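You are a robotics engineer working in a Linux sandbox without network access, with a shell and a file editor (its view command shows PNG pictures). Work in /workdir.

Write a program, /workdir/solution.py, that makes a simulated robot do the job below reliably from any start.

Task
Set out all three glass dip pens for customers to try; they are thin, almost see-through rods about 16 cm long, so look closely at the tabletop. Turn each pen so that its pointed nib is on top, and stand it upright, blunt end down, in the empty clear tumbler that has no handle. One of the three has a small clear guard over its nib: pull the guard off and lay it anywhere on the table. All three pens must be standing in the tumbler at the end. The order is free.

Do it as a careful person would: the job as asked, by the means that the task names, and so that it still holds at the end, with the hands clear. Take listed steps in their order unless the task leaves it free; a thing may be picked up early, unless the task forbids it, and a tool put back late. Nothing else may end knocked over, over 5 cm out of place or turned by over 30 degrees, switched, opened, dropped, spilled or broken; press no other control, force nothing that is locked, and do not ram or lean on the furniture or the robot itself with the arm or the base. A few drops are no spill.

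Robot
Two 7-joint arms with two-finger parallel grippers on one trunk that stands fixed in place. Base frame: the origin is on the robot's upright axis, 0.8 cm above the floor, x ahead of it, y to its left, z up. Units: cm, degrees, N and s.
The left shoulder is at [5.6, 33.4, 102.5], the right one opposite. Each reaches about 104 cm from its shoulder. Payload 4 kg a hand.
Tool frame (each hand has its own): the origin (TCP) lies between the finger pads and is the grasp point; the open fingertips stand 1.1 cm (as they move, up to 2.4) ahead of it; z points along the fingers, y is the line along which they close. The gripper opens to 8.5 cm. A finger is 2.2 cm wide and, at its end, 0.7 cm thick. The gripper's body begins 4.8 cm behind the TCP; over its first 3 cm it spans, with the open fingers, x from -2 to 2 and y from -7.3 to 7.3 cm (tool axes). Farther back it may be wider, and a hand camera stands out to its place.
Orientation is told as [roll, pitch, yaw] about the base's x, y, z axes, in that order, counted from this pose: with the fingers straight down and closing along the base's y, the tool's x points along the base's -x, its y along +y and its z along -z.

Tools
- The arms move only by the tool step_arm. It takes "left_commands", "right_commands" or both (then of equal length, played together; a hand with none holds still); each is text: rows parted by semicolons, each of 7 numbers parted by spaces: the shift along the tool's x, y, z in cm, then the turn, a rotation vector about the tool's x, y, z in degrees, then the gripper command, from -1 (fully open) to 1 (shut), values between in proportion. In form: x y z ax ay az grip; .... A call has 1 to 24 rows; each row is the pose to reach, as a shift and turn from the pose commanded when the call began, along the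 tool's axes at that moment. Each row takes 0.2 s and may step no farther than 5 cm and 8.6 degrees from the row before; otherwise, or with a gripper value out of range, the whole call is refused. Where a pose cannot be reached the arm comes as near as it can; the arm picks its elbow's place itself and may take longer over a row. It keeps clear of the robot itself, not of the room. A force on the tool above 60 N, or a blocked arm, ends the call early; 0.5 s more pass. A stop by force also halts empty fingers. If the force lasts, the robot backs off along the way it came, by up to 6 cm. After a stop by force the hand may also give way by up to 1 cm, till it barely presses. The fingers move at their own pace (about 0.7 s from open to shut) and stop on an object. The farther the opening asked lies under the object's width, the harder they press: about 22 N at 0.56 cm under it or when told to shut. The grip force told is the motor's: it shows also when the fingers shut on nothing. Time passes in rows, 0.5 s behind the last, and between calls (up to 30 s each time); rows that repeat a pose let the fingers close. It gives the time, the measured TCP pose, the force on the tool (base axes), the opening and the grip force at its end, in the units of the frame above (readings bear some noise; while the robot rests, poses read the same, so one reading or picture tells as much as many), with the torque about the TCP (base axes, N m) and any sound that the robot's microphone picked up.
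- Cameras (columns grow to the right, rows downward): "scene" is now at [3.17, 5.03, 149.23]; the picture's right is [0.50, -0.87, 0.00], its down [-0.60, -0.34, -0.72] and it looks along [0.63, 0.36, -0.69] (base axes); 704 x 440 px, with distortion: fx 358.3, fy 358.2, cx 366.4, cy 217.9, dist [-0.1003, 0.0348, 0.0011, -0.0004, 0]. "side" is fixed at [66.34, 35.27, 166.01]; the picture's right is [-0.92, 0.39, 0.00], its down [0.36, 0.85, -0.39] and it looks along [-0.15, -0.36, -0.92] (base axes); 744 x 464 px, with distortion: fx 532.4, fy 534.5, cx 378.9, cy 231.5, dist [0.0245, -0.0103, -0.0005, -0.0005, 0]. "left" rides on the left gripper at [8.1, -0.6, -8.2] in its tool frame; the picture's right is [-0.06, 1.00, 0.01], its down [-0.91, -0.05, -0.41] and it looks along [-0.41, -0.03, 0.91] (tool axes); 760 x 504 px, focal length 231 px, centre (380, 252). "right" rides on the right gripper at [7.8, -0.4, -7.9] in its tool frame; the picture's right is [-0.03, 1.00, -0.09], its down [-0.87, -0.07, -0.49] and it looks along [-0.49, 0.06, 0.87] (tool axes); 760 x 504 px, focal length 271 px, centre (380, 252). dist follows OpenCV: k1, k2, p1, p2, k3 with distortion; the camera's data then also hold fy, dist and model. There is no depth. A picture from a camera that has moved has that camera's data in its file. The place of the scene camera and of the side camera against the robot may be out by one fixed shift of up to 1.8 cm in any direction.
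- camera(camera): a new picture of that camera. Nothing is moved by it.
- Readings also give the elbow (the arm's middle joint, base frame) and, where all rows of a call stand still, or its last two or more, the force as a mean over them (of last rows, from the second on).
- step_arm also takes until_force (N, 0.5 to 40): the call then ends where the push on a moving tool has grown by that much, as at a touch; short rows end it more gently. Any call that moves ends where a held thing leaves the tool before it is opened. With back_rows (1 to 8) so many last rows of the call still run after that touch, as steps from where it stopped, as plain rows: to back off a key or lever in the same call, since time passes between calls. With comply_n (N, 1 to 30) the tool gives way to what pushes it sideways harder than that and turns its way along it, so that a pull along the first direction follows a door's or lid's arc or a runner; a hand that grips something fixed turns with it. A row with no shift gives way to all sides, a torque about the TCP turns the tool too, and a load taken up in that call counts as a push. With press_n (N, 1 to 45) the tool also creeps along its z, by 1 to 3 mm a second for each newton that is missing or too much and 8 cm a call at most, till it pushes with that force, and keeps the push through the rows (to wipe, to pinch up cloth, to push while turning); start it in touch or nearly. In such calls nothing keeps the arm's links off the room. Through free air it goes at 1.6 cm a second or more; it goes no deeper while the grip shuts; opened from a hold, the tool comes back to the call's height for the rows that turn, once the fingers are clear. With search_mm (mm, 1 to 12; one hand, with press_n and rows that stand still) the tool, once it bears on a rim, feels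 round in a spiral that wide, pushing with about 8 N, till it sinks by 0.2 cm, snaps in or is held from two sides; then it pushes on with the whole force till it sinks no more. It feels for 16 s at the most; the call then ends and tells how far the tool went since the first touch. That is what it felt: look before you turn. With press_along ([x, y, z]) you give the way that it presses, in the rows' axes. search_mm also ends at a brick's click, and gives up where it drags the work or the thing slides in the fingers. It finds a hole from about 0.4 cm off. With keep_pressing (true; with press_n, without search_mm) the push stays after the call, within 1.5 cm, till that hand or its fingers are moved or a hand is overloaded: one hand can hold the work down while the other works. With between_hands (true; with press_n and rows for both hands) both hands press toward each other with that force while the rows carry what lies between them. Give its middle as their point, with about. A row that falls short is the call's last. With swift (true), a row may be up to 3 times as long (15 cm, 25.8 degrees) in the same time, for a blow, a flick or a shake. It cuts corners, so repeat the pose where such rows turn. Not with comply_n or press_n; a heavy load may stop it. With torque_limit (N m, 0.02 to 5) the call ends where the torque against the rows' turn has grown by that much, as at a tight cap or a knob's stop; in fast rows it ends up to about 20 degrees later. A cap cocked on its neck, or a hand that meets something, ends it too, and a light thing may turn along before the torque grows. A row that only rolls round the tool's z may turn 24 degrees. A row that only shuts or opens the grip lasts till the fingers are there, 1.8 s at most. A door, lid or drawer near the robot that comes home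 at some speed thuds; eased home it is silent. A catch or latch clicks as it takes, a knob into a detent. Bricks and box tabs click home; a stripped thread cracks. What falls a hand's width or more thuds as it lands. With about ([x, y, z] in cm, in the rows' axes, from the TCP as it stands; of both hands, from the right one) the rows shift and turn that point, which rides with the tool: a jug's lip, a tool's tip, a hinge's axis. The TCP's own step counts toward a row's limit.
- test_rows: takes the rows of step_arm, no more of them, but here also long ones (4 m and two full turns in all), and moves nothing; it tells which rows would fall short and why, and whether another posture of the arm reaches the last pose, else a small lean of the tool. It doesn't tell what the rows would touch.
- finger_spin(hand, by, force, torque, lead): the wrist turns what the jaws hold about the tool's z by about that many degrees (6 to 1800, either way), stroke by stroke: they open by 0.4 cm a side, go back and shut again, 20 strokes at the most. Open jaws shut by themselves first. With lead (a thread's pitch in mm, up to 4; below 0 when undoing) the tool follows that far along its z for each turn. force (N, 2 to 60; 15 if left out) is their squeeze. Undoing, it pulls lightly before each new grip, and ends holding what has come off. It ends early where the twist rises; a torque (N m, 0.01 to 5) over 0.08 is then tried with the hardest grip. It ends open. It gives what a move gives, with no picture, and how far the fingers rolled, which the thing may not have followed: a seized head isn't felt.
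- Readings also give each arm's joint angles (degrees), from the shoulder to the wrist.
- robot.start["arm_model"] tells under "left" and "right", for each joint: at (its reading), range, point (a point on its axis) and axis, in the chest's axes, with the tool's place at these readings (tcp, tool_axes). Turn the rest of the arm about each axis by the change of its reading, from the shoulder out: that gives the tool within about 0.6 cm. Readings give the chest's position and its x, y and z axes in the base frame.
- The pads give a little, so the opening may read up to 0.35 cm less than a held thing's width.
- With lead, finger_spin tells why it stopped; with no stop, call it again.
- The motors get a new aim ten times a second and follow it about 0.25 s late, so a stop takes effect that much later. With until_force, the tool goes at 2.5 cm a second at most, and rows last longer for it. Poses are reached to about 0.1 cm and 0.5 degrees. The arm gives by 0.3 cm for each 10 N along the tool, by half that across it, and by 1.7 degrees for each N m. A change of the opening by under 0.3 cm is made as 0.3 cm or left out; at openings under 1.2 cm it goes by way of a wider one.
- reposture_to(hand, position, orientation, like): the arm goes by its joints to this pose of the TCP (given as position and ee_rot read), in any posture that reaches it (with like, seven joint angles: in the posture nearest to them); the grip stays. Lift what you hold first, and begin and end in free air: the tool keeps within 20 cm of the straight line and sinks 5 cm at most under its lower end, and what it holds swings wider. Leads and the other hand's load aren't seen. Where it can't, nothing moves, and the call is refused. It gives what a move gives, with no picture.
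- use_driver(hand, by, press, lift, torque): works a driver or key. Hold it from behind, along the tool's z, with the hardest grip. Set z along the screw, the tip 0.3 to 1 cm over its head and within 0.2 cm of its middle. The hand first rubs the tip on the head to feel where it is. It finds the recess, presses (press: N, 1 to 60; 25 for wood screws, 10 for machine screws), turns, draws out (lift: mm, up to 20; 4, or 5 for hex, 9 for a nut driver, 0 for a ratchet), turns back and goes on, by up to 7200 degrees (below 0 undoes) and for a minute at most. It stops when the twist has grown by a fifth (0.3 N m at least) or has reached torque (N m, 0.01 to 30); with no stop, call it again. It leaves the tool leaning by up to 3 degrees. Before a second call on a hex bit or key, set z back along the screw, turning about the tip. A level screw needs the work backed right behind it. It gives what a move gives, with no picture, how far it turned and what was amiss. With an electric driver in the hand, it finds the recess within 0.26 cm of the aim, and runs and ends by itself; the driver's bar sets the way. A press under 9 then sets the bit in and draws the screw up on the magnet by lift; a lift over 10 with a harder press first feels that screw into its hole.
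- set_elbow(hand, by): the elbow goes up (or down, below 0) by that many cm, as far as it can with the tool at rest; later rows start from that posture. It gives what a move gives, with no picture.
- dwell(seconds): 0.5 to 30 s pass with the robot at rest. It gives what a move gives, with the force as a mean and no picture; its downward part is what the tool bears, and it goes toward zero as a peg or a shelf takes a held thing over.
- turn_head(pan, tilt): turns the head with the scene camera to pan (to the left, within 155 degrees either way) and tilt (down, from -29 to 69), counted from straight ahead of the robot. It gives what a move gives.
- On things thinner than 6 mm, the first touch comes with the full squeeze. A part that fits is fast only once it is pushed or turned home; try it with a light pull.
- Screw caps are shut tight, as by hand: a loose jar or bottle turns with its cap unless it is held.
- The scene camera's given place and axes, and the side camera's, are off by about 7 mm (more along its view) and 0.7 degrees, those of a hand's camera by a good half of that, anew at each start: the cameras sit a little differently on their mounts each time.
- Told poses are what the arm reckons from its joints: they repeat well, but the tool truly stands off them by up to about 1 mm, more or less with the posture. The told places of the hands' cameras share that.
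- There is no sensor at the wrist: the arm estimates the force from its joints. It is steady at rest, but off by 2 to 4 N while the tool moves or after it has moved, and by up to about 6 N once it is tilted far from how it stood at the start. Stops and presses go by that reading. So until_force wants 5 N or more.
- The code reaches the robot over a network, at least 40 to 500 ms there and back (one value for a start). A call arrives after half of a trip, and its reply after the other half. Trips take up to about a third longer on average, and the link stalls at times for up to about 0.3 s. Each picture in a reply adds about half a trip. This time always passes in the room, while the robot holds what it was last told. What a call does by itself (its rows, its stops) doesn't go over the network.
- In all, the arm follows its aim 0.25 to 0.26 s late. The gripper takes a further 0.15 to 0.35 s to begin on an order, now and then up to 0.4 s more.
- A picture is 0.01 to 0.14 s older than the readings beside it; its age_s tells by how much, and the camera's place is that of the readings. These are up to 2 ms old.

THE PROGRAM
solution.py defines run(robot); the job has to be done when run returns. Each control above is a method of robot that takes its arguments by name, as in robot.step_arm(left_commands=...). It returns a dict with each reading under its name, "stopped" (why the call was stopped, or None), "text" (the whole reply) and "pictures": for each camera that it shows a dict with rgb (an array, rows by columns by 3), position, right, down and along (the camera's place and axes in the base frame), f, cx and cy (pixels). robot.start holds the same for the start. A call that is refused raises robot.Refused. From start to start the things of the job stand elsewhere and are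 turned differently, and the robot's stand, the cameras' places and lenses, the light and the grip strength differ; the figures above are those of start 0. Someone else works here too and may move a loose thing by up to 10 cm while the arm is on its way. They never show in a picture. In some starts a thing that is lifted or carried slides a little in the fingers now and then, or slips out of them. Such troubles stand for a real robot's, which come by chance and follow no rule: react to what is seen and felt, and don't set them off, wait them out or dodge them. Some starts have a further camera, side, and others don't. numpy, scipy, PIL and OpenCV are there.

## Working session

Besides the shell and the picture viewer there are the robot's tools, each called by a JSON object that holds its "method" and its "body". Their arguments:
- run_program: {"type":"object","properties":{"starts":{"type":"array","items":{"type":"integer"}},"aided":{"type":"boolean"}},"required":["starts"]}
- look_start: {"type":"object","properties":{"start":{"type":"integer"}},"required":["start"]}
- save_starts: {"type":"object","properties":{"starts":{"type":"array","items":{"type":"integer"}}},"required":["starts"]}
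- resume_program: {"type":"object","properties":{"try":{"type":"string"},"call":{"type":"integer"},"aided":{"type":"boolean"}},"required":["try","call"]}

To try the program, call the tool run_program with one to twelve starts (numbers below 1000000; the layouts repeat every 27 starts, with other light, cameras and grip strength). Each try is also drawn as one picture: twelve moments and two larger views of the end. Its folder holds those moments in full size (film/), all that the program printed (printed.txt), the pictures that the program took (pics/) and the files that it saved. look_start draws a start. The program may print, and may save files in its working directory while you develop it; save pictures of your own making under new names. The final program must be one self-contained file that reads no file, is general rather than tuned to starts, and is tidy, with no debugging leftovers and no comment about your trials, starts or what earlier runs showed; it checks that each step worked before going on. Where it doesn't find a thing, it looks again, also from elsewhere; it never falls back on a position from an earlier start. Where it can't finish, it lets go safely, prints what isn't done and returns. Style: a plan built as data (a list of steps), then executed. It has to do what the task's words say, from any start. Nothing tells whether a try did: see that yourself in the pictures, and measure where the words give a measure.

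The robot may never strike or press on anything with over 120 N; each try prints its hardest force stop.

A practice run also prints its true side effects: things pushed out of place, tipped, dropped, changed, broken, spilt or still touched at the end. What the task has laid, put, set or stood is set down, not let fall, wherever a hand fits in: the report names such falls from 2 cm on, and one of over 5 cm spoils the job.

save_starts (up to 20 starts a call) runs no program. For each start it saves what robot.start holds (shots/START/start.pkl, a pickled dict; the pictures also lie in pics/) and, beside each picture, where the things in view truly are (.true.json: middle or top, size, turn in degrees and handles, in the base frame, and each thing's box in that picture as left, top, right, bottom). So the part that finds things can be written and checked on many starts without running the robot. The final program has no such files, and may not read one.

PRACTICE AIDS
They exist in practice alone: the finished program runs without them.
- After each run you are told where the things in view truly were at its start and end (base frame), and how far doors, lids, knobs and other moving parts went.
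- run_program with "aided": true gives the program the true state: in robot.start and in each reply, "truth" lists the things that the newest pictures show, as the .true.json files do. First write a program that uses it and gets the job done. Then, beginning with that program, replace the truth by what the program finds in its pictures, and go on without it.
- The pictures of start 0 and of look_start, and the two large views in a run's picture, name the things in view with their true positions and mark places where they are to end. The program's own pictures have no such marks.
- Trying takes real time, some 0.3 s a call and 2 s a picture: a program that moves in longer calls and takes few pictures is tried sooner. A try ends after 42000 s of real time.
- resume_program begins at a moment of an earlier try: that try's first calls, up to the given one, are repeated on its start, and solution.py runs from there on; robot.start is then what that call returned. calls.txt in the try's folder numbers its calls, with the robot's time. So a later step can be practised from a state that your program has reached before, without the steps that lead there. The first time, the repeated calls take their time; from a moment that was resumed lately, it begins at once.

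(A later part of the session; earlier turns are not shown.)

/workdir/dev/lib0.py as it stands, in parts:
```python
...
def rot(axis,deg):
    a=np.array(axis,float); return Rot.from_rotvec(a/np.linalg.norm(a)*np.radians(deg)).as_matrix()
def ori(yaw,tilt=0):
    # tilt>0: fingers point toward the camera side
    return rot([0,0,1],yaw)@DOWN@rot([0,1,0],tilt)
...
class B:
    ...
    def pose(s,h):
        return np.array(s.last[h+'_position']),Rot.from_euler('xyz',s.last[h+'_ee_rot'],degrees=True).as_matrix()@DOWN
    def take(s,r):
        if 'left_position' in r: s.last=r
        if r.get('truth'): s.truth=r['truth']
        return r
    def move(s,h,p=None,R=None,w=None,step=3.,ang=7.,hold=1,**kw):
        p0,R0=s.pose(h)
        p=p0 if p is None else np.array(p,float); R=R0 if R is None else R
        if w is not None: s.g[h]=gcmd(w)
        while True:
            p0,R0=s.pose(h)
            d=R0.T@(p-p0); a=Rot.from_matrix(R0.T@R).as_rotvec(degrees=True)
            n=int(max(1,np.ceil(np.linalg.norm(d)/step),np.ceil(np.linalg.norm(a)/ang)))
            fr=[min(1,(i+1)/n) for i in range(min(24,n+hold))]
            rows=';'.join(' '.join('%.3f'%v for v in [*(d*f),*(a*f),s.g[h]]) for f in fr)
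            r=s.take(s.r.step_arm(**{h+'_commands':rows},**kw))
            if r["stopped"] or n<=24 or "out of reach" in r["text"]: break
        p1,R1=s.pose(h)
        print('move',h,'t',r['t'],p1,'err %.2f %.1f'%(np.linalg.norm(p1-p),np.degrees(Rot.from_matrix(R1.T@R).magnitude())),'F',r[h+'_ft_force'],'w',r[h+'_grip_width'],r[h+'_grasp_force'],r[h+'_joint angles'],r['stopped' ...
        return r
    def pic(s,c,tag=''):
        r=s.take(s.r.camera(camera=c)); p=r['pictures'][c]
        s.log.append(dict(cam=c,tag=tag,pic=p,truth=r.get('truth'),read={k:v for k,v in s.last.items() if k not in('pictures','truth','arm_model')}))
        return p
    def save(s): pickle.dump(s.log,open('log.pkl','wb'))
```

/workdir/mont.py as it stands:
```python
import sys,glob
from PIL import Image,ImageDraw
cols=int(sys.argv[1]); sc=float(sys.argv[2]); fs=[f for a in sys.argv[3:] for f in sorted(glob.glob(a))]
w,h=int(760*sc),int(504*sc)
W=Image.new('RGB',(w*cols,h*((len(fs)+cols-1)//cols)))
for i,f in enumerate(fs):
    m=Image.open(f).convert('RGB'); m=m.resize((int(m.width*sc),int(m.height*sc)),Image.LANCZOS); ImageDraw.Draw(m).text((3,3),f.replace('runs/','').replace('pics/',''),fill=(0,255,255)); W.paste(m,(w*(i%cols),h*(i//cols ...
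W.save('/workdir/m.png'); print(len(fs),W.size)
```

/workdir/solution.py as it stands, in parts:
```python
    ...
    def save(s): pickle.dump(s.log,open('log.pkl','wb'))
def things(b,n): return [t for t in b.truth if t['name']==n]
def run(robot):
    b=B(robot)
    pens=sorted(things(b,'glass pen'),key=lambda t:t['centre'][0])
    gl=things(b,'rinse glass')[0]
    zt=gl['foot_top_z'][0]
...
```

```bash
cd /workdir; cut -c1-260 runs/003_start1/printed.txt | head -32; python mont.py 3 0.85 'runs/003_start1/pics/0[0-9][1-9]*.png' 'runs/003_start1/pics/0[1-9]0*.png'
```

```text
2.5 [-2.5, 11.0, -8.5, 80.7, 1.5, 88.7, 114.3] [44.95, 30.02, 112.04] None ['chest position: [-0.01, 0.01, 102.5]', 'chest axes: [[1.0, 0.0, 0.0], [0.0, 1.0, 0.0], [0.0, 0.0, 1.0]]', 'head pan, tilt: [-6.8, 47.4]']
9.1 [1.7, 10.7, -3.3, 81.0, 0.8, 88.3, 115.0] [45.05, -30.01, 111.96] None ['chest position: [-0.01, 0.01, 102.5]', 'chest axes: [[1.0, 0.0, 0.0], [0.0, 1.0, 0.0], [0.0, 0.0, 1.0]]', 'head pan, tilt: [-6.8, 47.4]']
move left t 12.7 [70.93 24.16 89.82] err 0.25 0.5 F [-0.2, 0.6, -0.3] w 0.0 35.1 [7.3, 55.1, -0.9, 45.6, 0.7, 79.0, 88.7] None ['right_joint angles: [1.7, 10.7, -3.3, 81.0, 0.8, 88.4, 115.0]', 'right_elbow: [13.78, -33.29, 143.8]']
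move left t 13.8 [70.74 24.01 83.85] err 0.07 0.1 F [1.4, 2.5, -1.3] w 0.0 35.1 [7.3, 57.6, -1.2, 51.4, 1.1, 70.8, 88.3] None []
move left t 16.4 [70.8 24.  83.1] err 1.20 0.0 F [0.3, 2.7, 2.4] w 0.0 34.3 [7.3, 58.2, -1.3, 51.7, 1.1, 69.9, 88.3] stopped in row 10 (left hand): the force on the tool changed by as much as was asked; the commanded pose now lies on the row's line, as far alo
touch 0 2.3999999999999915
2.3999999999999915 [0.2, 2.8, 2.1]
move left t 19.3 [70.78 24.02 89.71] err 0.02 0.1 F [1.4, 1.8, -0.4] w 2.49 0.0 [7.1, 55.2, -1.7, 45.6, 1.4, 79.3, 88.8] None ['right_joint angles: [1.7, 10.6, -3.3, 81.0, 0.8, 88.3, 115.0]', 'right_elbow: [13.78, -33.29, 143.8]']
move left t 20.4 [70.77 24.02 83.93] err 0.04 0.1 F [-0.9, 2.2, 0.2] w 2.49 0.0 [7.0, 57.9, -2.0, 50.7, 1.7, 71.5, 88.5] None []
move left t 23.6 [70.78 24.03 83.09] err 1.19 0.0 F [0.9, 2.9, 2.7] w 2.49 0.0 [7.0, 58.4, -2.1, 51.1, 1.8, 70.6, 88.5] stopped in row 13 (left hand): the force on the tool changed by as much as was asked; the commanded pose now lies on the row's line, as far 
touch 2.5 2.3900000000000006
2.3900000000000006 [1.5, 2.8, 2.1]
move left t 26.3 [70.82 23.91 88.65] err 0.11 0.4 F [-0.7, 3.4, 0.9] w 2.49 0.1 [-8.2, 59.5, -14.6, 45.1, -12.1, 79.5, 100.1] None []
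move left t 27.5 [70.71 24.   84.14] err 0.08 0.4 F [0.6, 2.5, 0.9] w 2.49 0.1 [-8.8, 62.3, -14.9, 48.1, -12.2, 74.7, 101.6] None []
move left t 30.3 [70.76 24.04 83.36] err 1.26 0.1 F [0.3, 1.3, 4.0] w 2.49 0.0 [-8.8, 62.8, -14.9, 48.4, -12.1, 73.8, 101.9] stopped in row 12 (left hand): the force on the tool changed by as much as was asked; the commanded pose now lies on the row's line, as
touch tilt 2.6599999999999966
move left t 31.5 [70.76 24.   88.66] err 0.05 0.3 F [0.2, 2.7, 1.5] w 2.49 0.0 [-8.6, 60.0, -15.3, 44.5, -11.9, 80.1, 100.0] None []
move left t 33.0 [69.43 12.83 91.29] err 0.06 0.2 F [-0.7, 3.1, -0.4] w 2.49 0.1 [0.8, 56.8, -15.8, 46.4, -12.1, 77.0, 90.3] None []
move left t 34.5 [69.98 17.88 85.32] err 0.07 0.0 F [-2.1, 2.4, 1.2] w 2.49 0.0 [-4.1, 60.3, -16.1, 50.4, -11.6, 72.0, 96.6] None []
move left t 35.7 [69.48 12.78 85.32] err 0.11 0.1 F [-1.6, 3.2, 0.0] w 2.49 0.1 [0.3, 60.0, -16.2, 50.9, -11.6, 69.8, 92.7] None []
move left t 37.8 [69.35 12.95 83.35] err 0.11 0.1 F [1.0, 2.4, 1.2] w 2.49 0.1 [0.0, 61.1, -16.4, 52.5, -11.6, 67.5, 93.6] None []
move left t 39.2 [69.35 12.95 83.37] err 0.02 0.1 F [0.7, 2.4, 1.7] w 0.51 40.7 [0.0, 61.1, -16.4, 52.5, -11.6, 67.5, 93.6] None ['right_joint angles: [1.7, 10.7, -3.3, 81.0, 0.8, 88.3, 115.0]', 'right_elbow: [13.79, -33.3, 143.79]']
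move left t 40.6 [69.46 12.84 86.37] err 0.07 0.0 F [-2.2, 1.3, 0.0] w 0.51 40.5 [0.3, 59.5, -16.5, 50.3, -11.5, 71.0, 92.1] None []
move left t 42.3 [66.    2.41 85.97] err 0.03 0.3 F [-0.4, 1.9, 1.3] w 0.51 41.1 [10.1, 55.0, -13.8, 60.5, -15.0, 58.5, 79.9] None []
[{'name': 'glass pen', 'centre': [66.0, 0.6, 83.7], 'size': [1.0, 1.0, 15.8], 'yaw': -180.0, 'tilt': 88, 'foot_top_z': [82.9, 84.5]}, {'name': 'glass pen', 'centre': [65.2, 11.6, 81.1], 'size': [1.0, 1.0, 15.8], 'yaw': 173.0, 'tilt': 88, 'foot_top_z': [80.3, 8
move right t 45.2 [ 66.1  -17.98  99.64] err 0.02 0.2 F [-3.4, 3.0, 0.6] w 2.97 0.1 [-10.6, 47.1, -8.6, 61.5, -39.4, 79.0, 105.0] None []
move right t 47.1 [ 66.02 -11.92  85.64] err 0.09 0.1 F [-1.6, 3.0, 2.4] w 2.97 0.0 [-5.8, 56.4, -10.1, 70.4, -42.7, 61.8, 113.9] None []
move right t 48.7 [66.13 -7.96 85.59] err 0.05 0.1 F [-0.5, 2.2, 0.7] w 2.97 0.0 [-2.3, 56.7, -10.7, 69.9, -43.1, 59.2, 111.2] None []
move right t 50.4 [66.1  -7.98 85.62] err 0.05 0.1 F [-1.1, 2.2, 0.8] w 0.87 43.3 [-2.4, 56.7, -10.7, 69.9, -43.1, 59.3, 111.2] None ['right_joint angles: [-2.4, 56.7, -10.7, 69.9, -43.1, 59.3, 111.2]', 'right_elbow: [41.01, -35.01, 125.7]']
move right t 51.5 [66.17 -8.18 85.62] err 0.07 0.0 F [-0.7, 1.6, 1.2] w 0.84 42.6 [-1.8, 56.6, -9.3, 69.9, -44.3, 59.9, 112.0] None ['right_joint angles: [-1.8, 56.6, -9.3, 69.9, -44.3, 59.9, 112.0]', 'right_elbow: [41.0, -34.69, 125.8]', 'heard: pop']
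[0.8, 2.5, 0.1] 0.51
move right t 52.9 [66.11 -8.47 85.6 ] err 0.03 0.1 F [-1.3, 1.8, 1.5] w 0.84 42.8 [-2.2, 56.5, -9.3, 70.1, -44.3, 60.0, 112.2] None ['right_joint angles: [-2.2, 56.5, -9.3, 70.1, -44.3, 60.0, 112.2]', 'right_elbow: [41.01, -34.91, 125.8]']
15 (1938, 2140)
```

View /workdir/m.png

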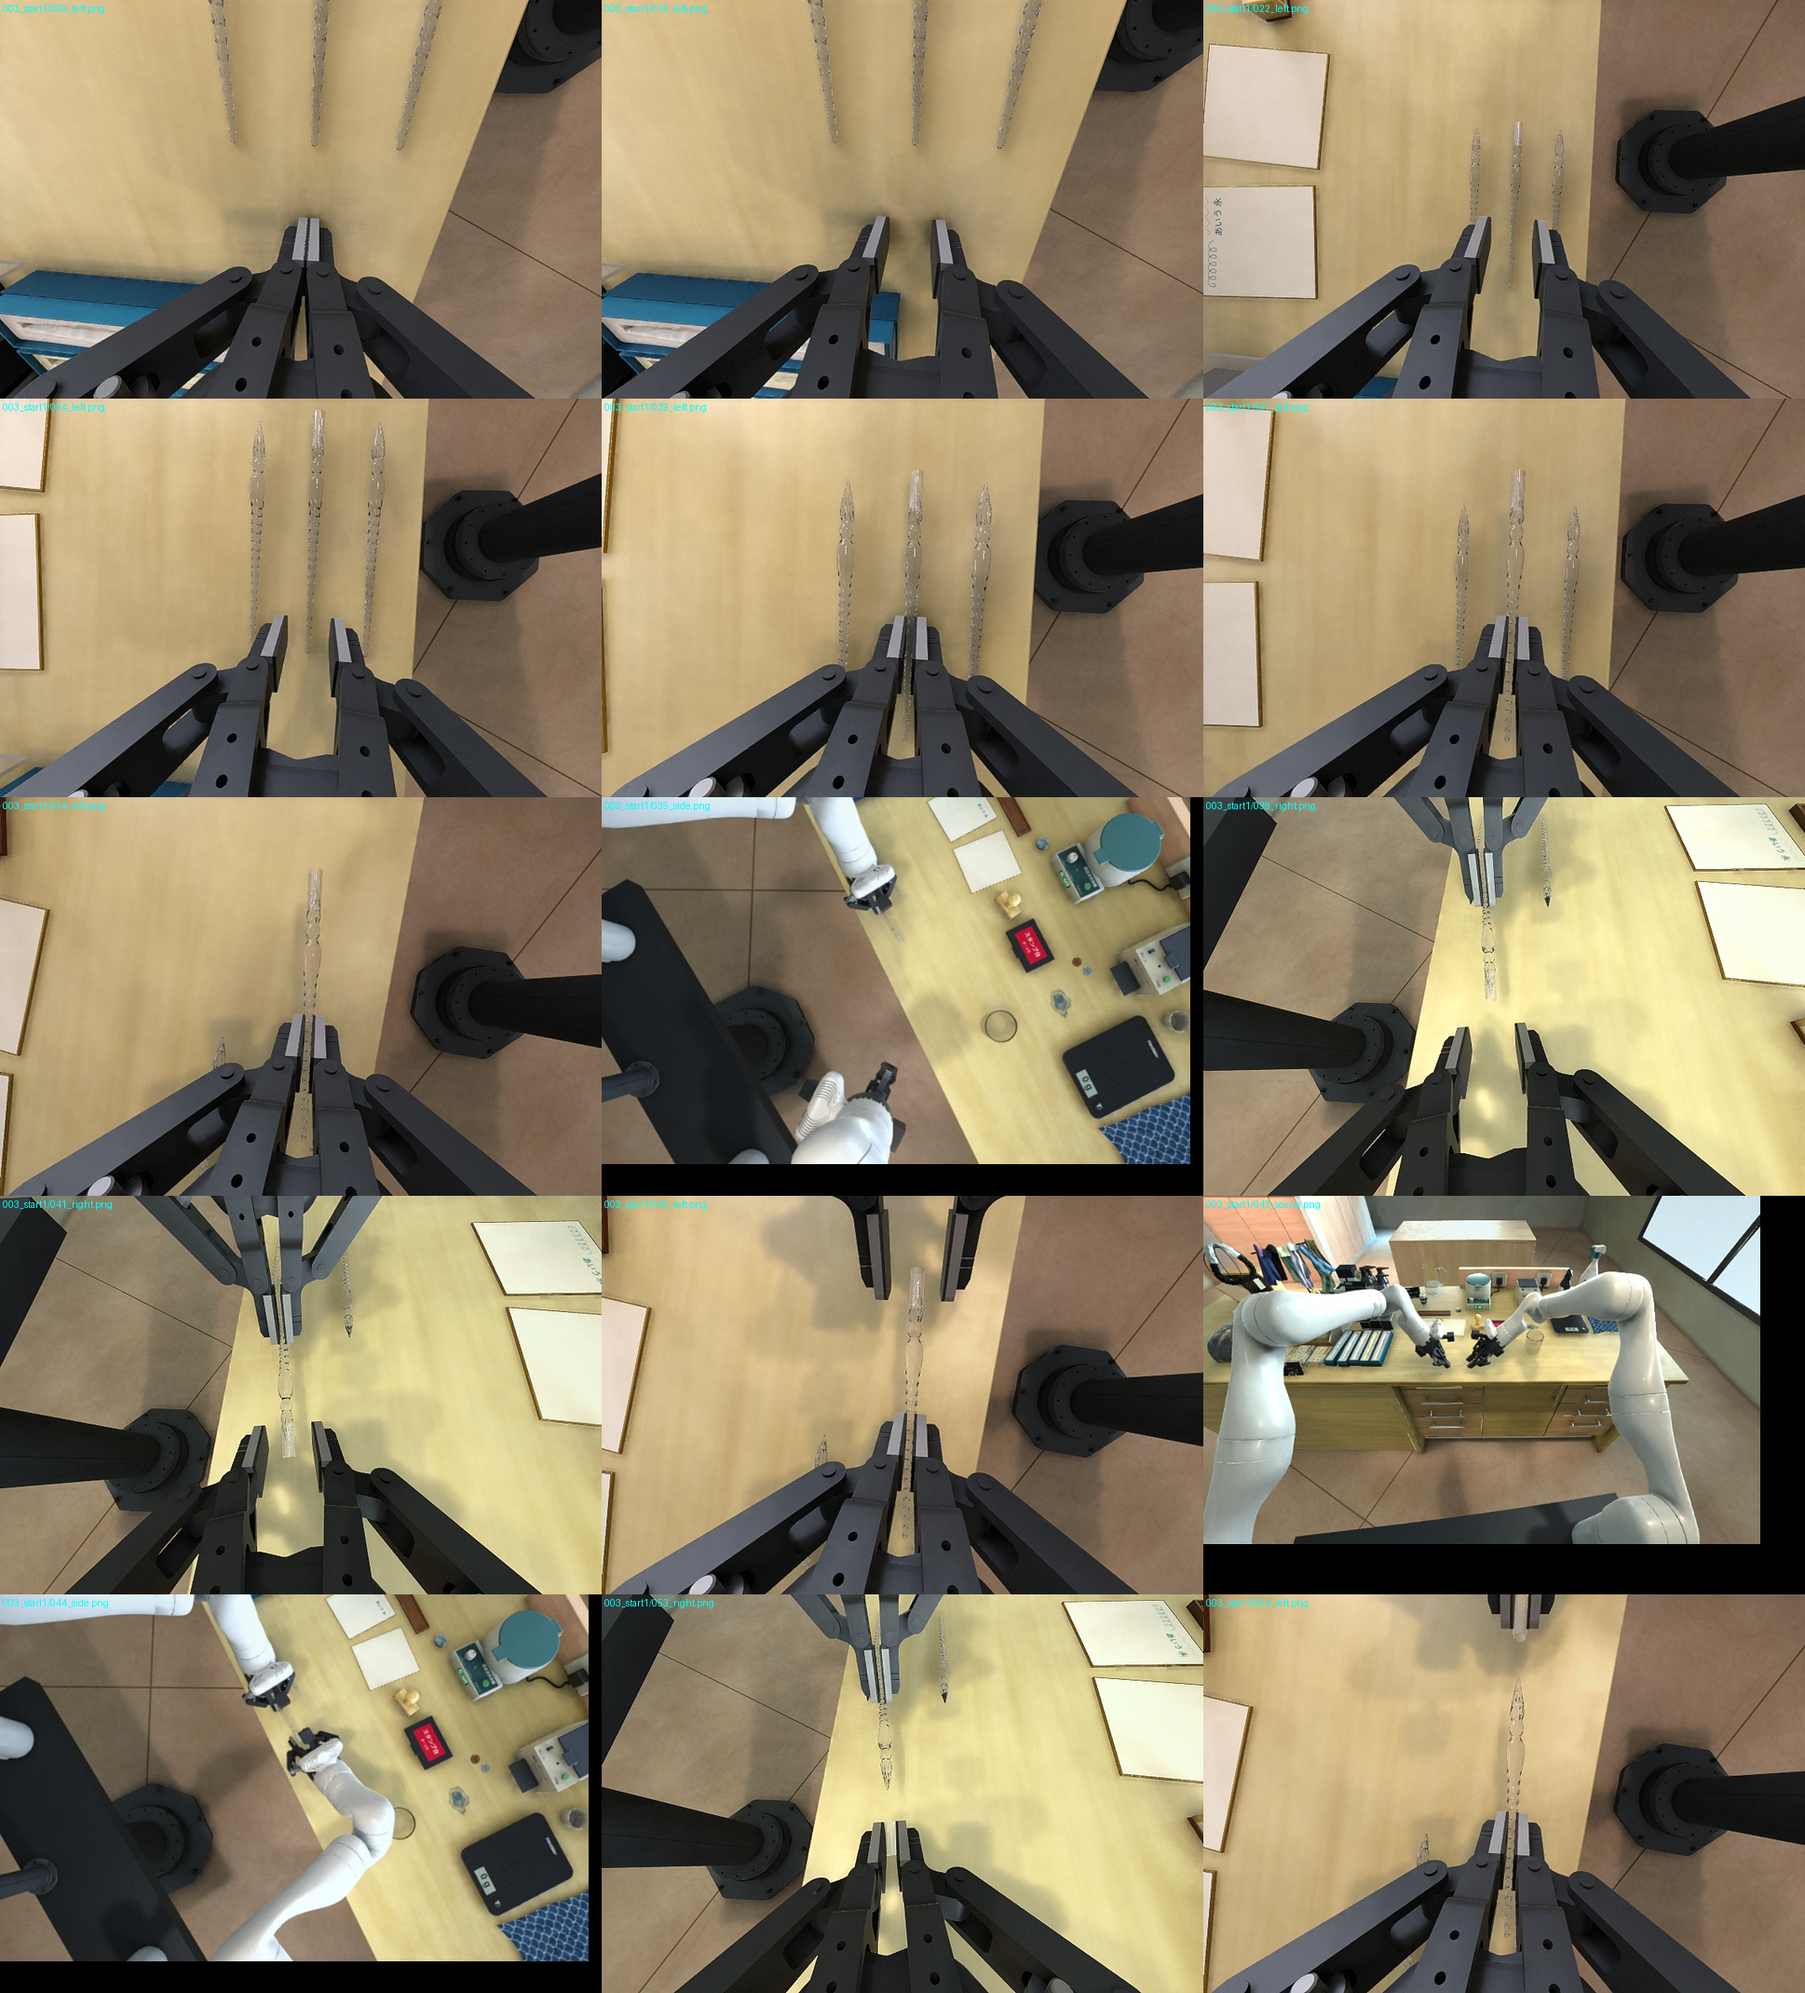

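```bash
cd /workdir; python - <<'E'
s=open('dev/lib0.py').read()
s=s.replace('("chest","head","left joints","right joints")','("chest","head","left joints","right joints","right_","left_","stopped")').replace("r['stopped'],[l","(r['stopped'] or '')[:110],[l")
s+='''
def things(b,n): return [t for t in b.truth if t['name']==n]
def show(b): print('   TRUTH',[(t['name'][:7],t['centre'],t['yaw'],t['tilt'],t['foot_top_z']) for t in b.truth if t['name'] in('glass pen','nib guard','rinse glass')])
Z=np.array([0,0,1.])
'''
open('dev/lib0.py','w').write(s)
E
cat > dev/e3.py <<'E'
def run(robot):
    b=B(robot); b.g={'left':1,'right':1}
    print(robot.start['text'])
    zt=80.7; n=np.array([0,-1.,0])
    RR=ori(-90,45)
    p=np.array([78,-14,zt+4.5]); b.move('right',p)
    b.move('right',p-Z*2.3,step=0.2,until_force=5)
    b.move('right',w=2.5); b.move('right',p+Z*2,step=1); b.pic('right','laid'); show(b)
    c=np.array([66,0.6,83.7]); 
    RR=ori(-90,60); hold=np.array([0,0,1.2])
    pr=c+n*3.4+Z*0.1-RR@hold
    b.move('right',pr+n*7,RR,w=2.5); b.pic('right','ho');b.pic('left','ho')
    b.move('right',pr,step=1,until_force=8);b.pic('right','ho');b.pic('left','ho');b.pic('scene')
    r=b.move('right',w=0); print(r['left_ft_force'])
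    b.move('left',w=2.5)
    pl,RL=b.pose('left'); b.move('left',pl-n*3+Z*3);b.pic('left','ho'); b.move('left',pl-n*20+Z*15);b.pic('right','ho'); show(b)
    b.move('right',pr+Z*22)
    T=np.array([73.7,-35.2,zt]); RP=ori(-40,-30)
    b.move('right',T+Z*22-RP@hold,RP); b.pic('right','over'); show(b)
    b.move('right',T+Z*14-RP@hold,step=0.5,until_force=5); b.pic('right','in'); show(b)
    b.move('right',T+Z*11-RP@hold,step=0.15,until_force=5); b.pic('right','in');b.pic('scene'); show(b)
    p,_=b.pose('right'); foot=p+RP@hold-Z*11.3+Z*0.15
    for lean in (16,):
        R=ori(-40,-30+lean); up=R@RP.T@Z
        b.move('right',foot+up*11.3-R@hold,R,step=0.5); b.pic('right','in');b.pic('scene'); show(b)
    b.move('right',w=2.5);b.pic('right','in'); show(b)
    p,R=b.pose('right'); b.move('right',p-R[:,2]*8,step=1); b.pic('right','in'); show(b)
    b.take(robot.dwell(seconds=20)); b.pic('side','in'); show(b)
    b.save()
E
cat dev/lib0.py dev/e3.py > solution.py
```

```text
(no output)
```

{"method": "resume_program", "body": {"try": "003_start1", "call": 45, "aided": true}}

```text
start 1: the program ran to its end; ended at 121 s after 35 calls; force stops 0; side effects: none; picture: runs/004_start1/film.png
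truly, at the start (base frame, cm): glass pen middle [69.2, 11.1, 81.1], turned 173.0 degrees; rinse glass middle [73.7, -35.2, 84.9], turned 50.0 degrees; glass pen middle [65.2, 11.6, 81.1], turned 173.0 degrees; glass pen middle [73.2, 10.7, 81.1], turned 173.0 degrees; nib guard middle [68.3, 3.9, 81.3], turned 173.0 degrees
truly, at the end (base frame, cm): glass pen middle [75.3, -36.4, 88.3], turned -135.0 degrees; rinse glass middle [73.7, -35.2, 84.9], turned 50.0 degrees; glass pen middle [65.2, 11.6, 81.1], turned 173.0 degrees; glass pen middle [73.2, 10.7, 81.1], turned 173.0 degrees; pen box middle [82.3, 30.2, 82.4], turned -97.0 degrees; pen box lid middle [82.3, 30.2, 81.7], turned -97.0 degrees; pen box middle [83.0, 34.7, 82.4], turned -97.0 degrees; ink pad lid middle [91.4, -24.3, 82.2], turned to -0.0 degrees (shut 0.0, open 120.0); pen box lid middle [83.0, 34.7, 81.7], turned -97.0 degrees; ink pad middle [91.7, -24.4, 81.3], turned -97.0 degrees; pen box middle [83.8, 39.1, 82.4], turned -97.0 degrees; nib guard middle [78.0, -12.6, 81.2], turned 180.0 degrees; pen box lid middle [83.8, 39.1, 81.7], turned -97.0 degrees; coin middle [99.1, -33.8, 80.8], turned -97.0 degrees; coin middle [100.0, -36.9, 80.8], turned -97.0 degrees; pen box middle [83.8, 43.9, 82.4], turned -97.0 degrees
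truly, parts that move: top stock unit drawer slides from 0 (shut) to 515 (open) mm: 0 at the start, 0 to 0 on the way, 0 at the end; ink pad lid turns from 0 (shut) to 120 (open) degrees: -0 at the start, -0 to -0 on the way, -0 at the end; second stock unit drawer slides from 0 (shut) to 515 (open) mm: 0 at the start, 0 to 0 on the way, 0 at the end; bath start key slides from 0 (shut) to 3 (open) mm: -0 at the start, -0 to -0 on the way, -0 at the end; bath timer dial turns from 0 (shut) to 180 (open) degrees: 0 at the start, 0 to 0 on the way, 0 at the end; parcel scale tare button slides from 0 (shut) to 2 (open) mm: -0 at the start, -0 to -0 on the way, -0 at the end
2.5 [14.5, 40.0, 11.8, 73.4, 18.8, 47.5, 122.8]  []
   TRUTH [('glass p', [73.7, -35.3, 91.2], -129.0, 2, [83.3, 99.2]), ('rinse g', [73.7, -35.2, 84.9], 50.0, 0, [80.7, 89.2]), ('glass p', [65.2, 11.6, 81.1], 173.0, 88, [80.3, 81.9]), ('glass p', [73.2, 10.7, 81.1], 173.0, 88, [80.3, 81.9]), ('nib gua', [78.0, -12.6, 81.2], 180.0, 90, [80.7, 81.7])]
move right t 94.2 [ 73.2  -34.82  94.24] err 1.50 0.1 F [-1.5, -0.2, 0.0] w 0.99 42.2 [14.6, 40.8, 11.9, 74.8, 19.3, 45.4, 121.7] stopped in row 14 (right hand): the force on the tool changed by as much as was asked; the commanded pose now  []
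   TRUTH [('glass p', [73.7, -35.3, 89.8], -129.0, 2, [81.9, 97.7]), ('rinse g', [73.7, -35.2, 84.9], 50.0, 0, [80.7, 89.2]), ('glass p', [65.2, 11.6, 81.1], 173.0, 88, [80.3, 81.9]), ('glass p', [73.2, 10.7, 81.1], 173.0, 88, [80.3, 81.9]), ('nib gua', [78.0, -12.6, 81.2], 180.0, 90, [80.7, 81.7])]
move right t 96.5 [ 75.84 -36.98  94.02] err 0.07 0.4 F [-1.3, -0.1, -1.4] w 0.99 42.8 [1.5, 51.8, 2.2, 46.4, 8.0, 71.5, 137.8]  []
   TRUTH [('glass p', [75.3, -36.6, 89.6], -129.0, 14, [81.8, 97.4]), ('rinse g', [73.7, -35.2, 84.9], 50.0, 0, [80.7, 89.2]), ('glass p', [65.2, 11.6, 81.1], 173.0, 88, [80.3, 81.9]), ('glass p', [73.2, 10.7, 81.1], 173.0, 88, [80.3, 81.9]), ('nib gua', [78.0, -12.6, 81.2], 180.0, 90, [80.7, 81.7])]
move right t 98.1 [ 75.84 -36.97  94.04] err 0.02 0.0 F [-1.3, -0.1, -1.2] w 2.55 0.1 [1.6, 51.7, 2.2, 46.4, 8.0, 71.5, 137.8]  []
   TRUTH [('glass p', [75.3, -36.4, 88.3], -135.0, 37, [81.6, 95.0]), ('rinse g', [73.7, -35.2, 84.9], 50.0, 0, [80.7, 89.2]), ('glass p', [65.2, 11.6, 81.1], 173.0, 88, [80.3, 81.9]), ('glass p', [73.2, 10.7, 81.1], 173.0, 88, [80.3, 81.9]), ('nib gua', [78.0, -12.6, 81.2], 180.0, 90, [80.7, 81.7])]
move right t 100.5 [ 74.39 -35.75 101.83] err 0.08 0.0 F [0.3, -0.6, -0.9] w 2.55 0.0 [2.5, 48.1, 1.7, 39.5, 8.4, 82.0, 138.2]  []
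   TRUTH [('glass p', [75.3, -36.4, 88.3], -135.0, 37, [81.6, 95.0]), ('rinse g', [73.7, -35.2, 84.9], 50.0, 0, [80.7, 89.2]), ('glass p', [65.2, 11.6, 81.1], 173.0, 88, [80.3, 81.9]), ('glass p', [73.2, 10.7, 81.1], 173.0, 88, [80.3, 81.9]), ('nib gua', [78.0, -12.6, 81.2], 180.0, 90, [80.7, 81.7])]
   TRUTH [('glass p', [75.3, -36.4, 88.3], -135.0, 37, [81.6, 95.0]), ('rinse g', [73.7, -35.2, 84.9], 50.0, 0, [80.7, 89.2]), ('glass p', [65.2, 11.6, 81.1], 173.0, 88, [80.3, 81.9]), ('glass p', [73.2, 10.7, 81.1], 173.0, 88, [80.3, 81.9]), ('nib gua', [78.0, -12.6, 81.2], 180.0, 90, [80.7, 81.7])]
```

```bash
cd /workdir; cut -c1-200 runs/004_start1/printed.txt | sed -n 21,42p; python mont.py 4 0.55 'runs/004_start1/pics/0[1-9][0-9]*.png'
```

```text
   TRUTH [('glass p', [73.7, -35.3, 89.8], -129.0, 2, [81.9, 97.7]), ('rinse g', [73.7, -35.2, 84.9], 50.0, 0, [80.7, 89.2]), ('glass p', [65.2, 11.6, 81.1], 173.0, 88, [80.3, 81.9]), ('glass p', [73.
move right t 96.5 [ 75.84 -36.98  94.02] err 0.07 0.4 F [-1.3, -0.1, -1.4] w 0.99 42.8 [1.5, 51.8, 2.2, 46.4, 8.0, 71.5, 137.8]  []
   TRUTH [('glass p', [75.3, -36.6, 89.6], -129.0, 14, [81.8, 97.4]), ('rinse g', [73.7, -35.2, 84.9], 50.0, 0, [80.7, 89.2]), ('glass p', [65.2, 11.6, 81.1], 173.0, 88, [80.3, 81.9]), ('glass p', [73
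move right t 98.1 [ 75.84 -36.97  94.04] err 0.02 0.0 F [-1.3, -0.1, -1.2] w 2.55 0.1 [1.6, 51.7, 2.2, 46.4, 8.0, 71.5, 137.8]  []
   TRUTH [('glass p', [75.3, -36.4, 88.3], -135.0, 37, [81.6, 95.0]), ('rinse g', [73.7, -35.2, 84.9], 50.0, 0, [80.7, 89.2]), ('glass p', [65.2, 11.6, 81.1], 173.0, 88, [80.3, 81.9]), ('glass p', [73
move right t 100.5 [ 74.39 -35.75 101.83] err 0.08 0.0 F [0.3, -0.6, -0.9] w 2.55 0.0 [2.5, 48.1, 1.7, 39.5, 8.4, 82.0, 138.2]  []
   TRUTH [('glass p', [75.3, -36.4, 88.3], -135.0, 37, [81.6, 95.0]), ('rinse g', [73.7, -35.2, 84.9], 50.0, 0, [80.7, 89.2]), ('glass p', [65.2, 11.6, 81.1], 173.0, 88, [80.3, 81.9]), ('glass p', [73
   TRUTH [('glass p', [75.3, -36.4, 88.3], -135.0, 37, [81.6, 95.0]), ('rinse g', [73.7, -35.2, 84.9], 50.0, 0, [80.7, 89.2]), ('glass p', [65.2, 11.6, 81.1], 173.0, 88, [80.3, 81.9]), ('glass p', [73
18 (1672, 1385)
```

View /workdir/m.png

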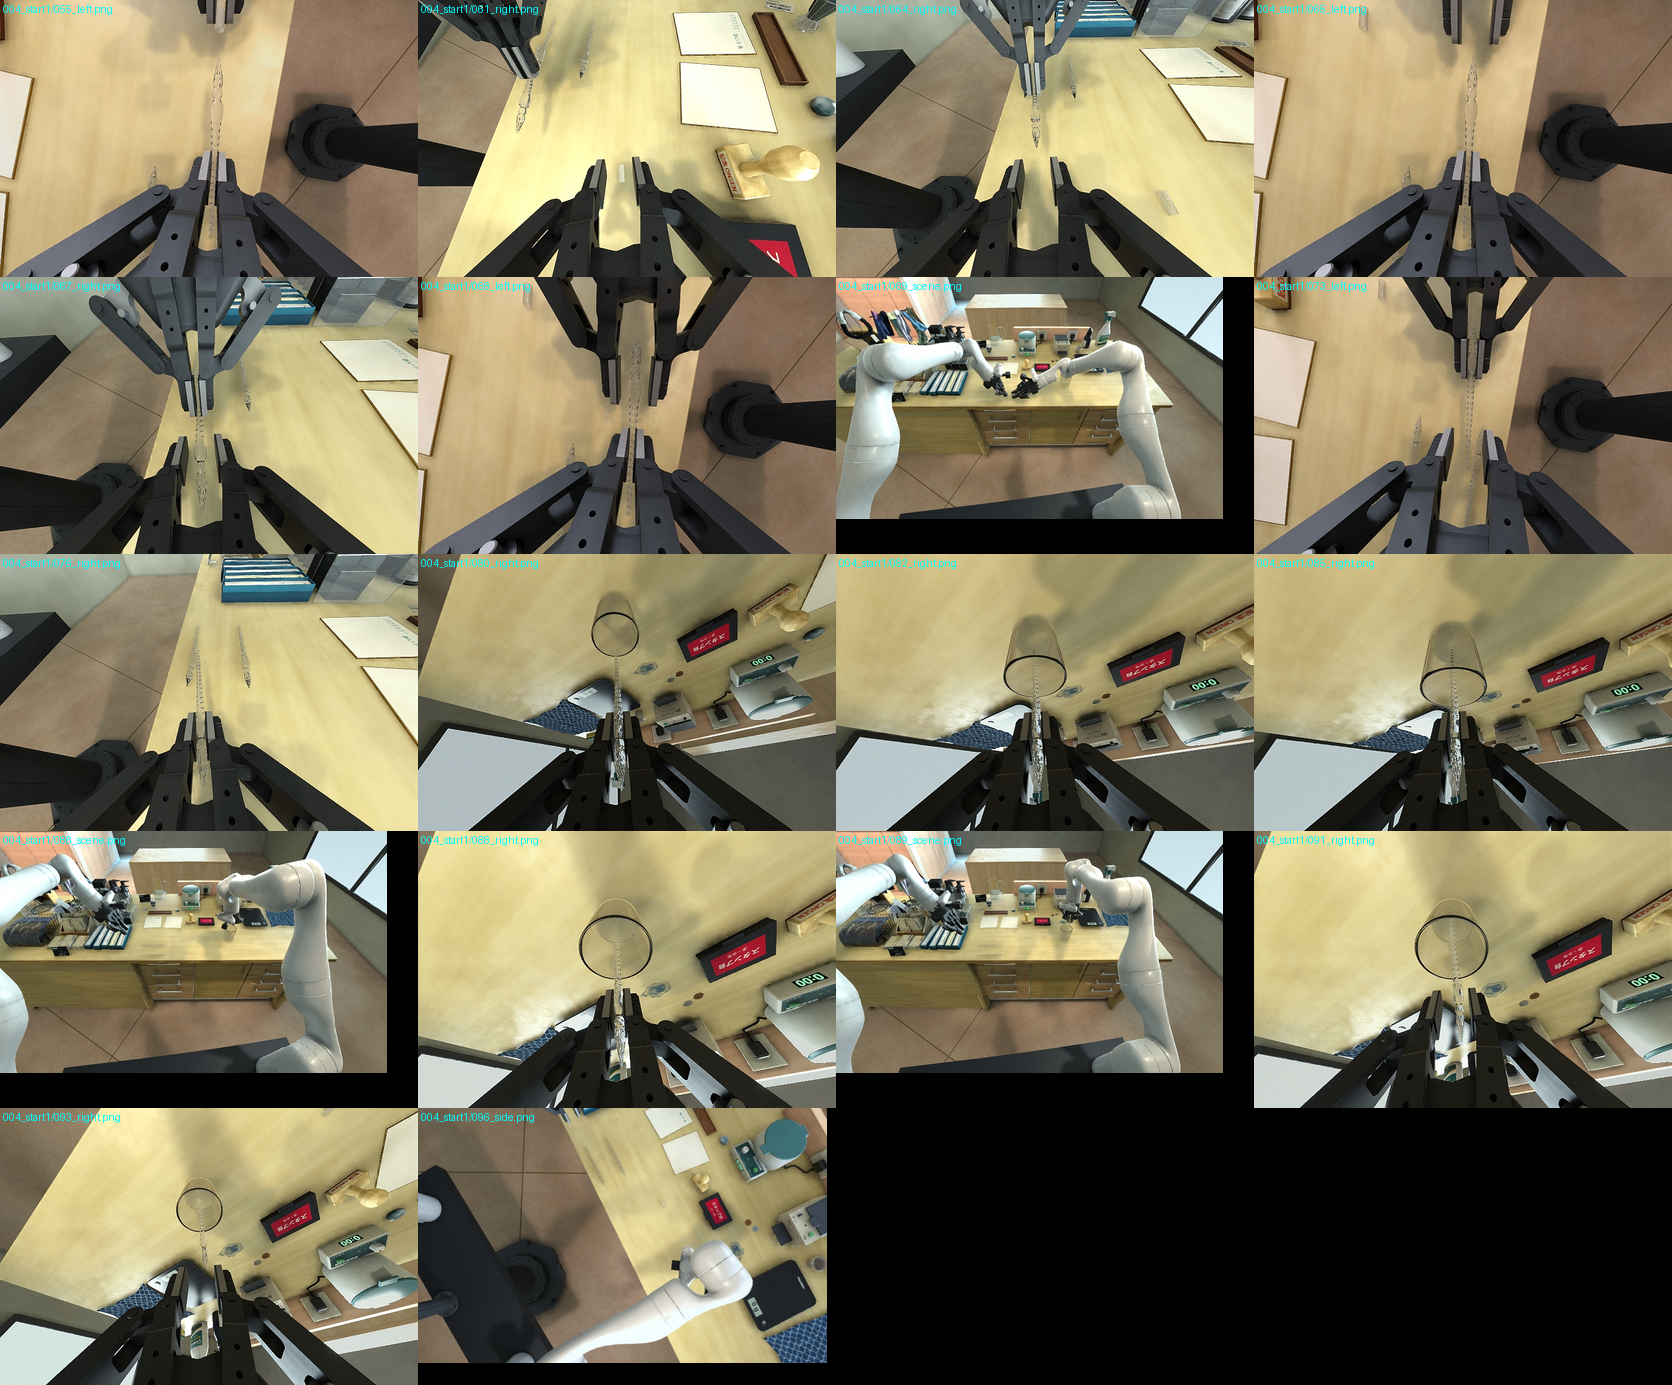

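```bash
cd /workdir; grep -n "94.2" runs/004_start1/calls.txt; cat > dev/e4.py <<'E'
def run(robot):
    b=B(robot); b.g={'left':0,'right':1}
    zt=80.7; hold=np.array([0,0,1.2]); T=np.array([73.7,-35.2,zt]); RP=ori(-40,-28)
    d=rot(Z,-40)@[1,0,0]
    p,R=b.pose('right'); L=(p+R@hold)[2]-zt-1.2+0.05; print('L',L)
    off=1.6; lean=np.degrees(np.arctan((2.80-off)/7.3))
    foot=T+d*off+Z*1.25
    R=ori(-40,-28+lean); up=R@RP.T@Z
    b.move('right',foot+up*L-R@hold+Z*0.2,R,step=0.5)
    b.move('right',foot+up*L-R@hold,R,step=0.5); b.pic('right','in'); show(b)
    b.move('right',w=1.5);b.pic('right','in'); show(b)
    b.move('right',w=2.5)
    p,R=b.pose('right'); b.move('right',p-R[:,2]*8,step=1); b.pic('right','in'); show(b)
    b.take(robot.dwell(seconds=30)); b.pic('right','in'); show(b)
    b.take(robot.dwell(seconds=30)); b.pic('right','in'); show(b)
E
sed -i "s/for t in b.truth if t\['name'\] in('glass pen','nib guard','rinse glass')/for t in b.truth if t['name'] in('glass pen','nib guard','rinse glass') and t['tilt']<lim/; s/def show(b)/def show(b,lim=80)/" dev/lib0.py
cat dev/lib0.py dev/e4.py > solution.py
```

```text
69:69 94.2 s step_arm
```

{"method": "resume_program", "body": {"try": "004_start1", "call": 69, "aided": true}}

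```text
start 1: the program ran to its end; ended at 164 s after 12 calls; force stops 0; side effects: none; picture: runs/005_start1/film.png
truly, at the start (base frame, cm): glass pen middle [69.2, 11.1, 81.1], turned 173.0 degrees; rinse glass middle [73.7, -35.2, 84.9], turned 50.0 degrees; glass pen middle [65.2, 11.6, 81.1], turned 173.0 degrees; glass pen middle [73.2, 10.7, 81.1], turned 173.0 degrees; nib guard middle [68.3, 3.9, 81.3], turned 173.0 degrees
truly, at the end (base frame, cm): glass pen middle [75.9, -37.1, 89.7], turned -129.0 degrees; rinse glass middle [73.7, -35.2, 84.9], turned 50.0 degrees; glass pen middle [65.2, 11.6, 81.1], turned 173.0 degrees; glass pen middle [73.2, 10.7, 81.1], turned 173.0 degrees; pen box middle [82.3, 30.2, 82.4], turned -97.0 degrees; pen box lid middle [82.3, 30.2, 81.7], turned -97.0 degrees; pen box middle [83.0, 34.7, 82.4], turned -97.0 degrees; ink pad lid middle [91.4, -24.3, 82.2], turned to -0.0 degrees (shut 0.0, open 120.0); pen box lid middle [83.0, 34.7, 81.7], turned -97.0 degrees; ink pad middle [91.7, -24.4, 81.3], turned -97.0 degrees; pen box middle [83.8, 39.1, 82.4], turned -97.0 degrees; nib guard middle [78.0, -12.6, 81.2], turned 180.0 degrees; pen box lid middle [83.8, 39.1, 81.7], turned -97.0 degrees; coin middle [99.1, -33.8, 80.8], turned -97.0 degrees; coin middle [100.0, -36.9, 80.8], turned -97.0 degrees; pen box middle [83.8, 43.9, 82.4], turned -97.0 degrees
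truly, parts that move: ink pad lid turns from 0 (shut) to 120 (open) degrees: -0 at the start, -0 to -0 on the way, -0 at the end; top stock unit drawer slides from 0 (shut) to 515 (open) mm: 0 at the start, 0 to 0 on the way, 0 at the end; second stock unit drawer slides from 0 (shut) to 515 (open) mm: 0 at the start, 0 to 0 on the way, 0 at the end; bath start key slides from 0 (shut) to 3 (open) mm: -0 at the start, -0 to -0 on the way, -0 at the end; bath timer dial turns from 0 (shut) to 180 (open) degrees: 0 at the start, 0 to 0 on the way, 0 at the end; parcel scale tare button slides from 0 (shut) to 2 (open) mm: -0 at the start, -0 to -0 on the way, -0 at the end
L 11.33077584680641
move right t 96.6 [ 76.02 -37.12  94.45] err 0.05 0.2 F [-1.5, -0.3, -1.7] w 0.99 43.0 [3.6, 48.9, 3.9, 52.8, 10.4, 64.7, 135.3]  []
move right t 97.5 [ 76.12 -37.25  94.25] err 0.12 0.2 F [-1.1, 0.0, -1.3] w 0.99 42.9 [3.5, 49.1, 3.9, 52.7, 10.4, 64.5, 135.4]  []
   TRUTH [('glass p', [75.9, -37.1, 89.8], -129.0, 10, [81.9, 97.7]), ('rinse g', [73.7, -35.2, 84.9], 50.0, 0, [80.7, 89.2])]
move right t 98.8 [ 76.12 -37.24  94.26] err 0.01 0.0 F [-1.1, 0.0, -1.2] w 1.44 0.1 [3.5, 49.1, 3.9, 52.7, 10.4, 64.5, 135.4]  []
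   TRUTH [('glass p', [75.9, -37.1, 89.7], -129.0, 9, [81.8, 97.6]), ('rinse g', [73.7, -35.2, 84.9], 50.0, 0, [80.7, 89.2])]
move right t 100.4 [ 76.12 -37.24  94.26] err 0.00 0.0 F [-1.1, 0.0, -1.1] w 2.55 0.1 [3.5, 49.1, 3.9, 52.7, 10.4, 64.5, 135.4]  []
move right t 102.8 [ 74.13 -35.62 101.89] err 0.08 0.1 F [-1.3, -1.4, -1.0] w 2.55 0.0 [4.8, 44.0, 3.3, 48.6, 10.8, 73.8, 135.5]  []
   TRUTH [('glass p', [75.9, -37.1, 89.7], -129.0, 9, [81.8, 97.6]), ('rinse g', [73.7, -35.2, 84.9], 50.0, 0, [80.7, 89.2])]
   TRUTH [('glass p', [75.9, -37.1, 89.7], -129.0, 9, [81.8, 97.6]), ('rinse g', [73.7, -35.2, 84.9], 50.0, 0, [80.7, 89.2])]
   TRUTH [('glass p', [75.9, -37.1, 89.7], -129.0, 9, [81.8, 97.6]), ('rinse g', [73.7, -35.2, 84.9], 50.0, 0, [80.7, 89.2])]
```

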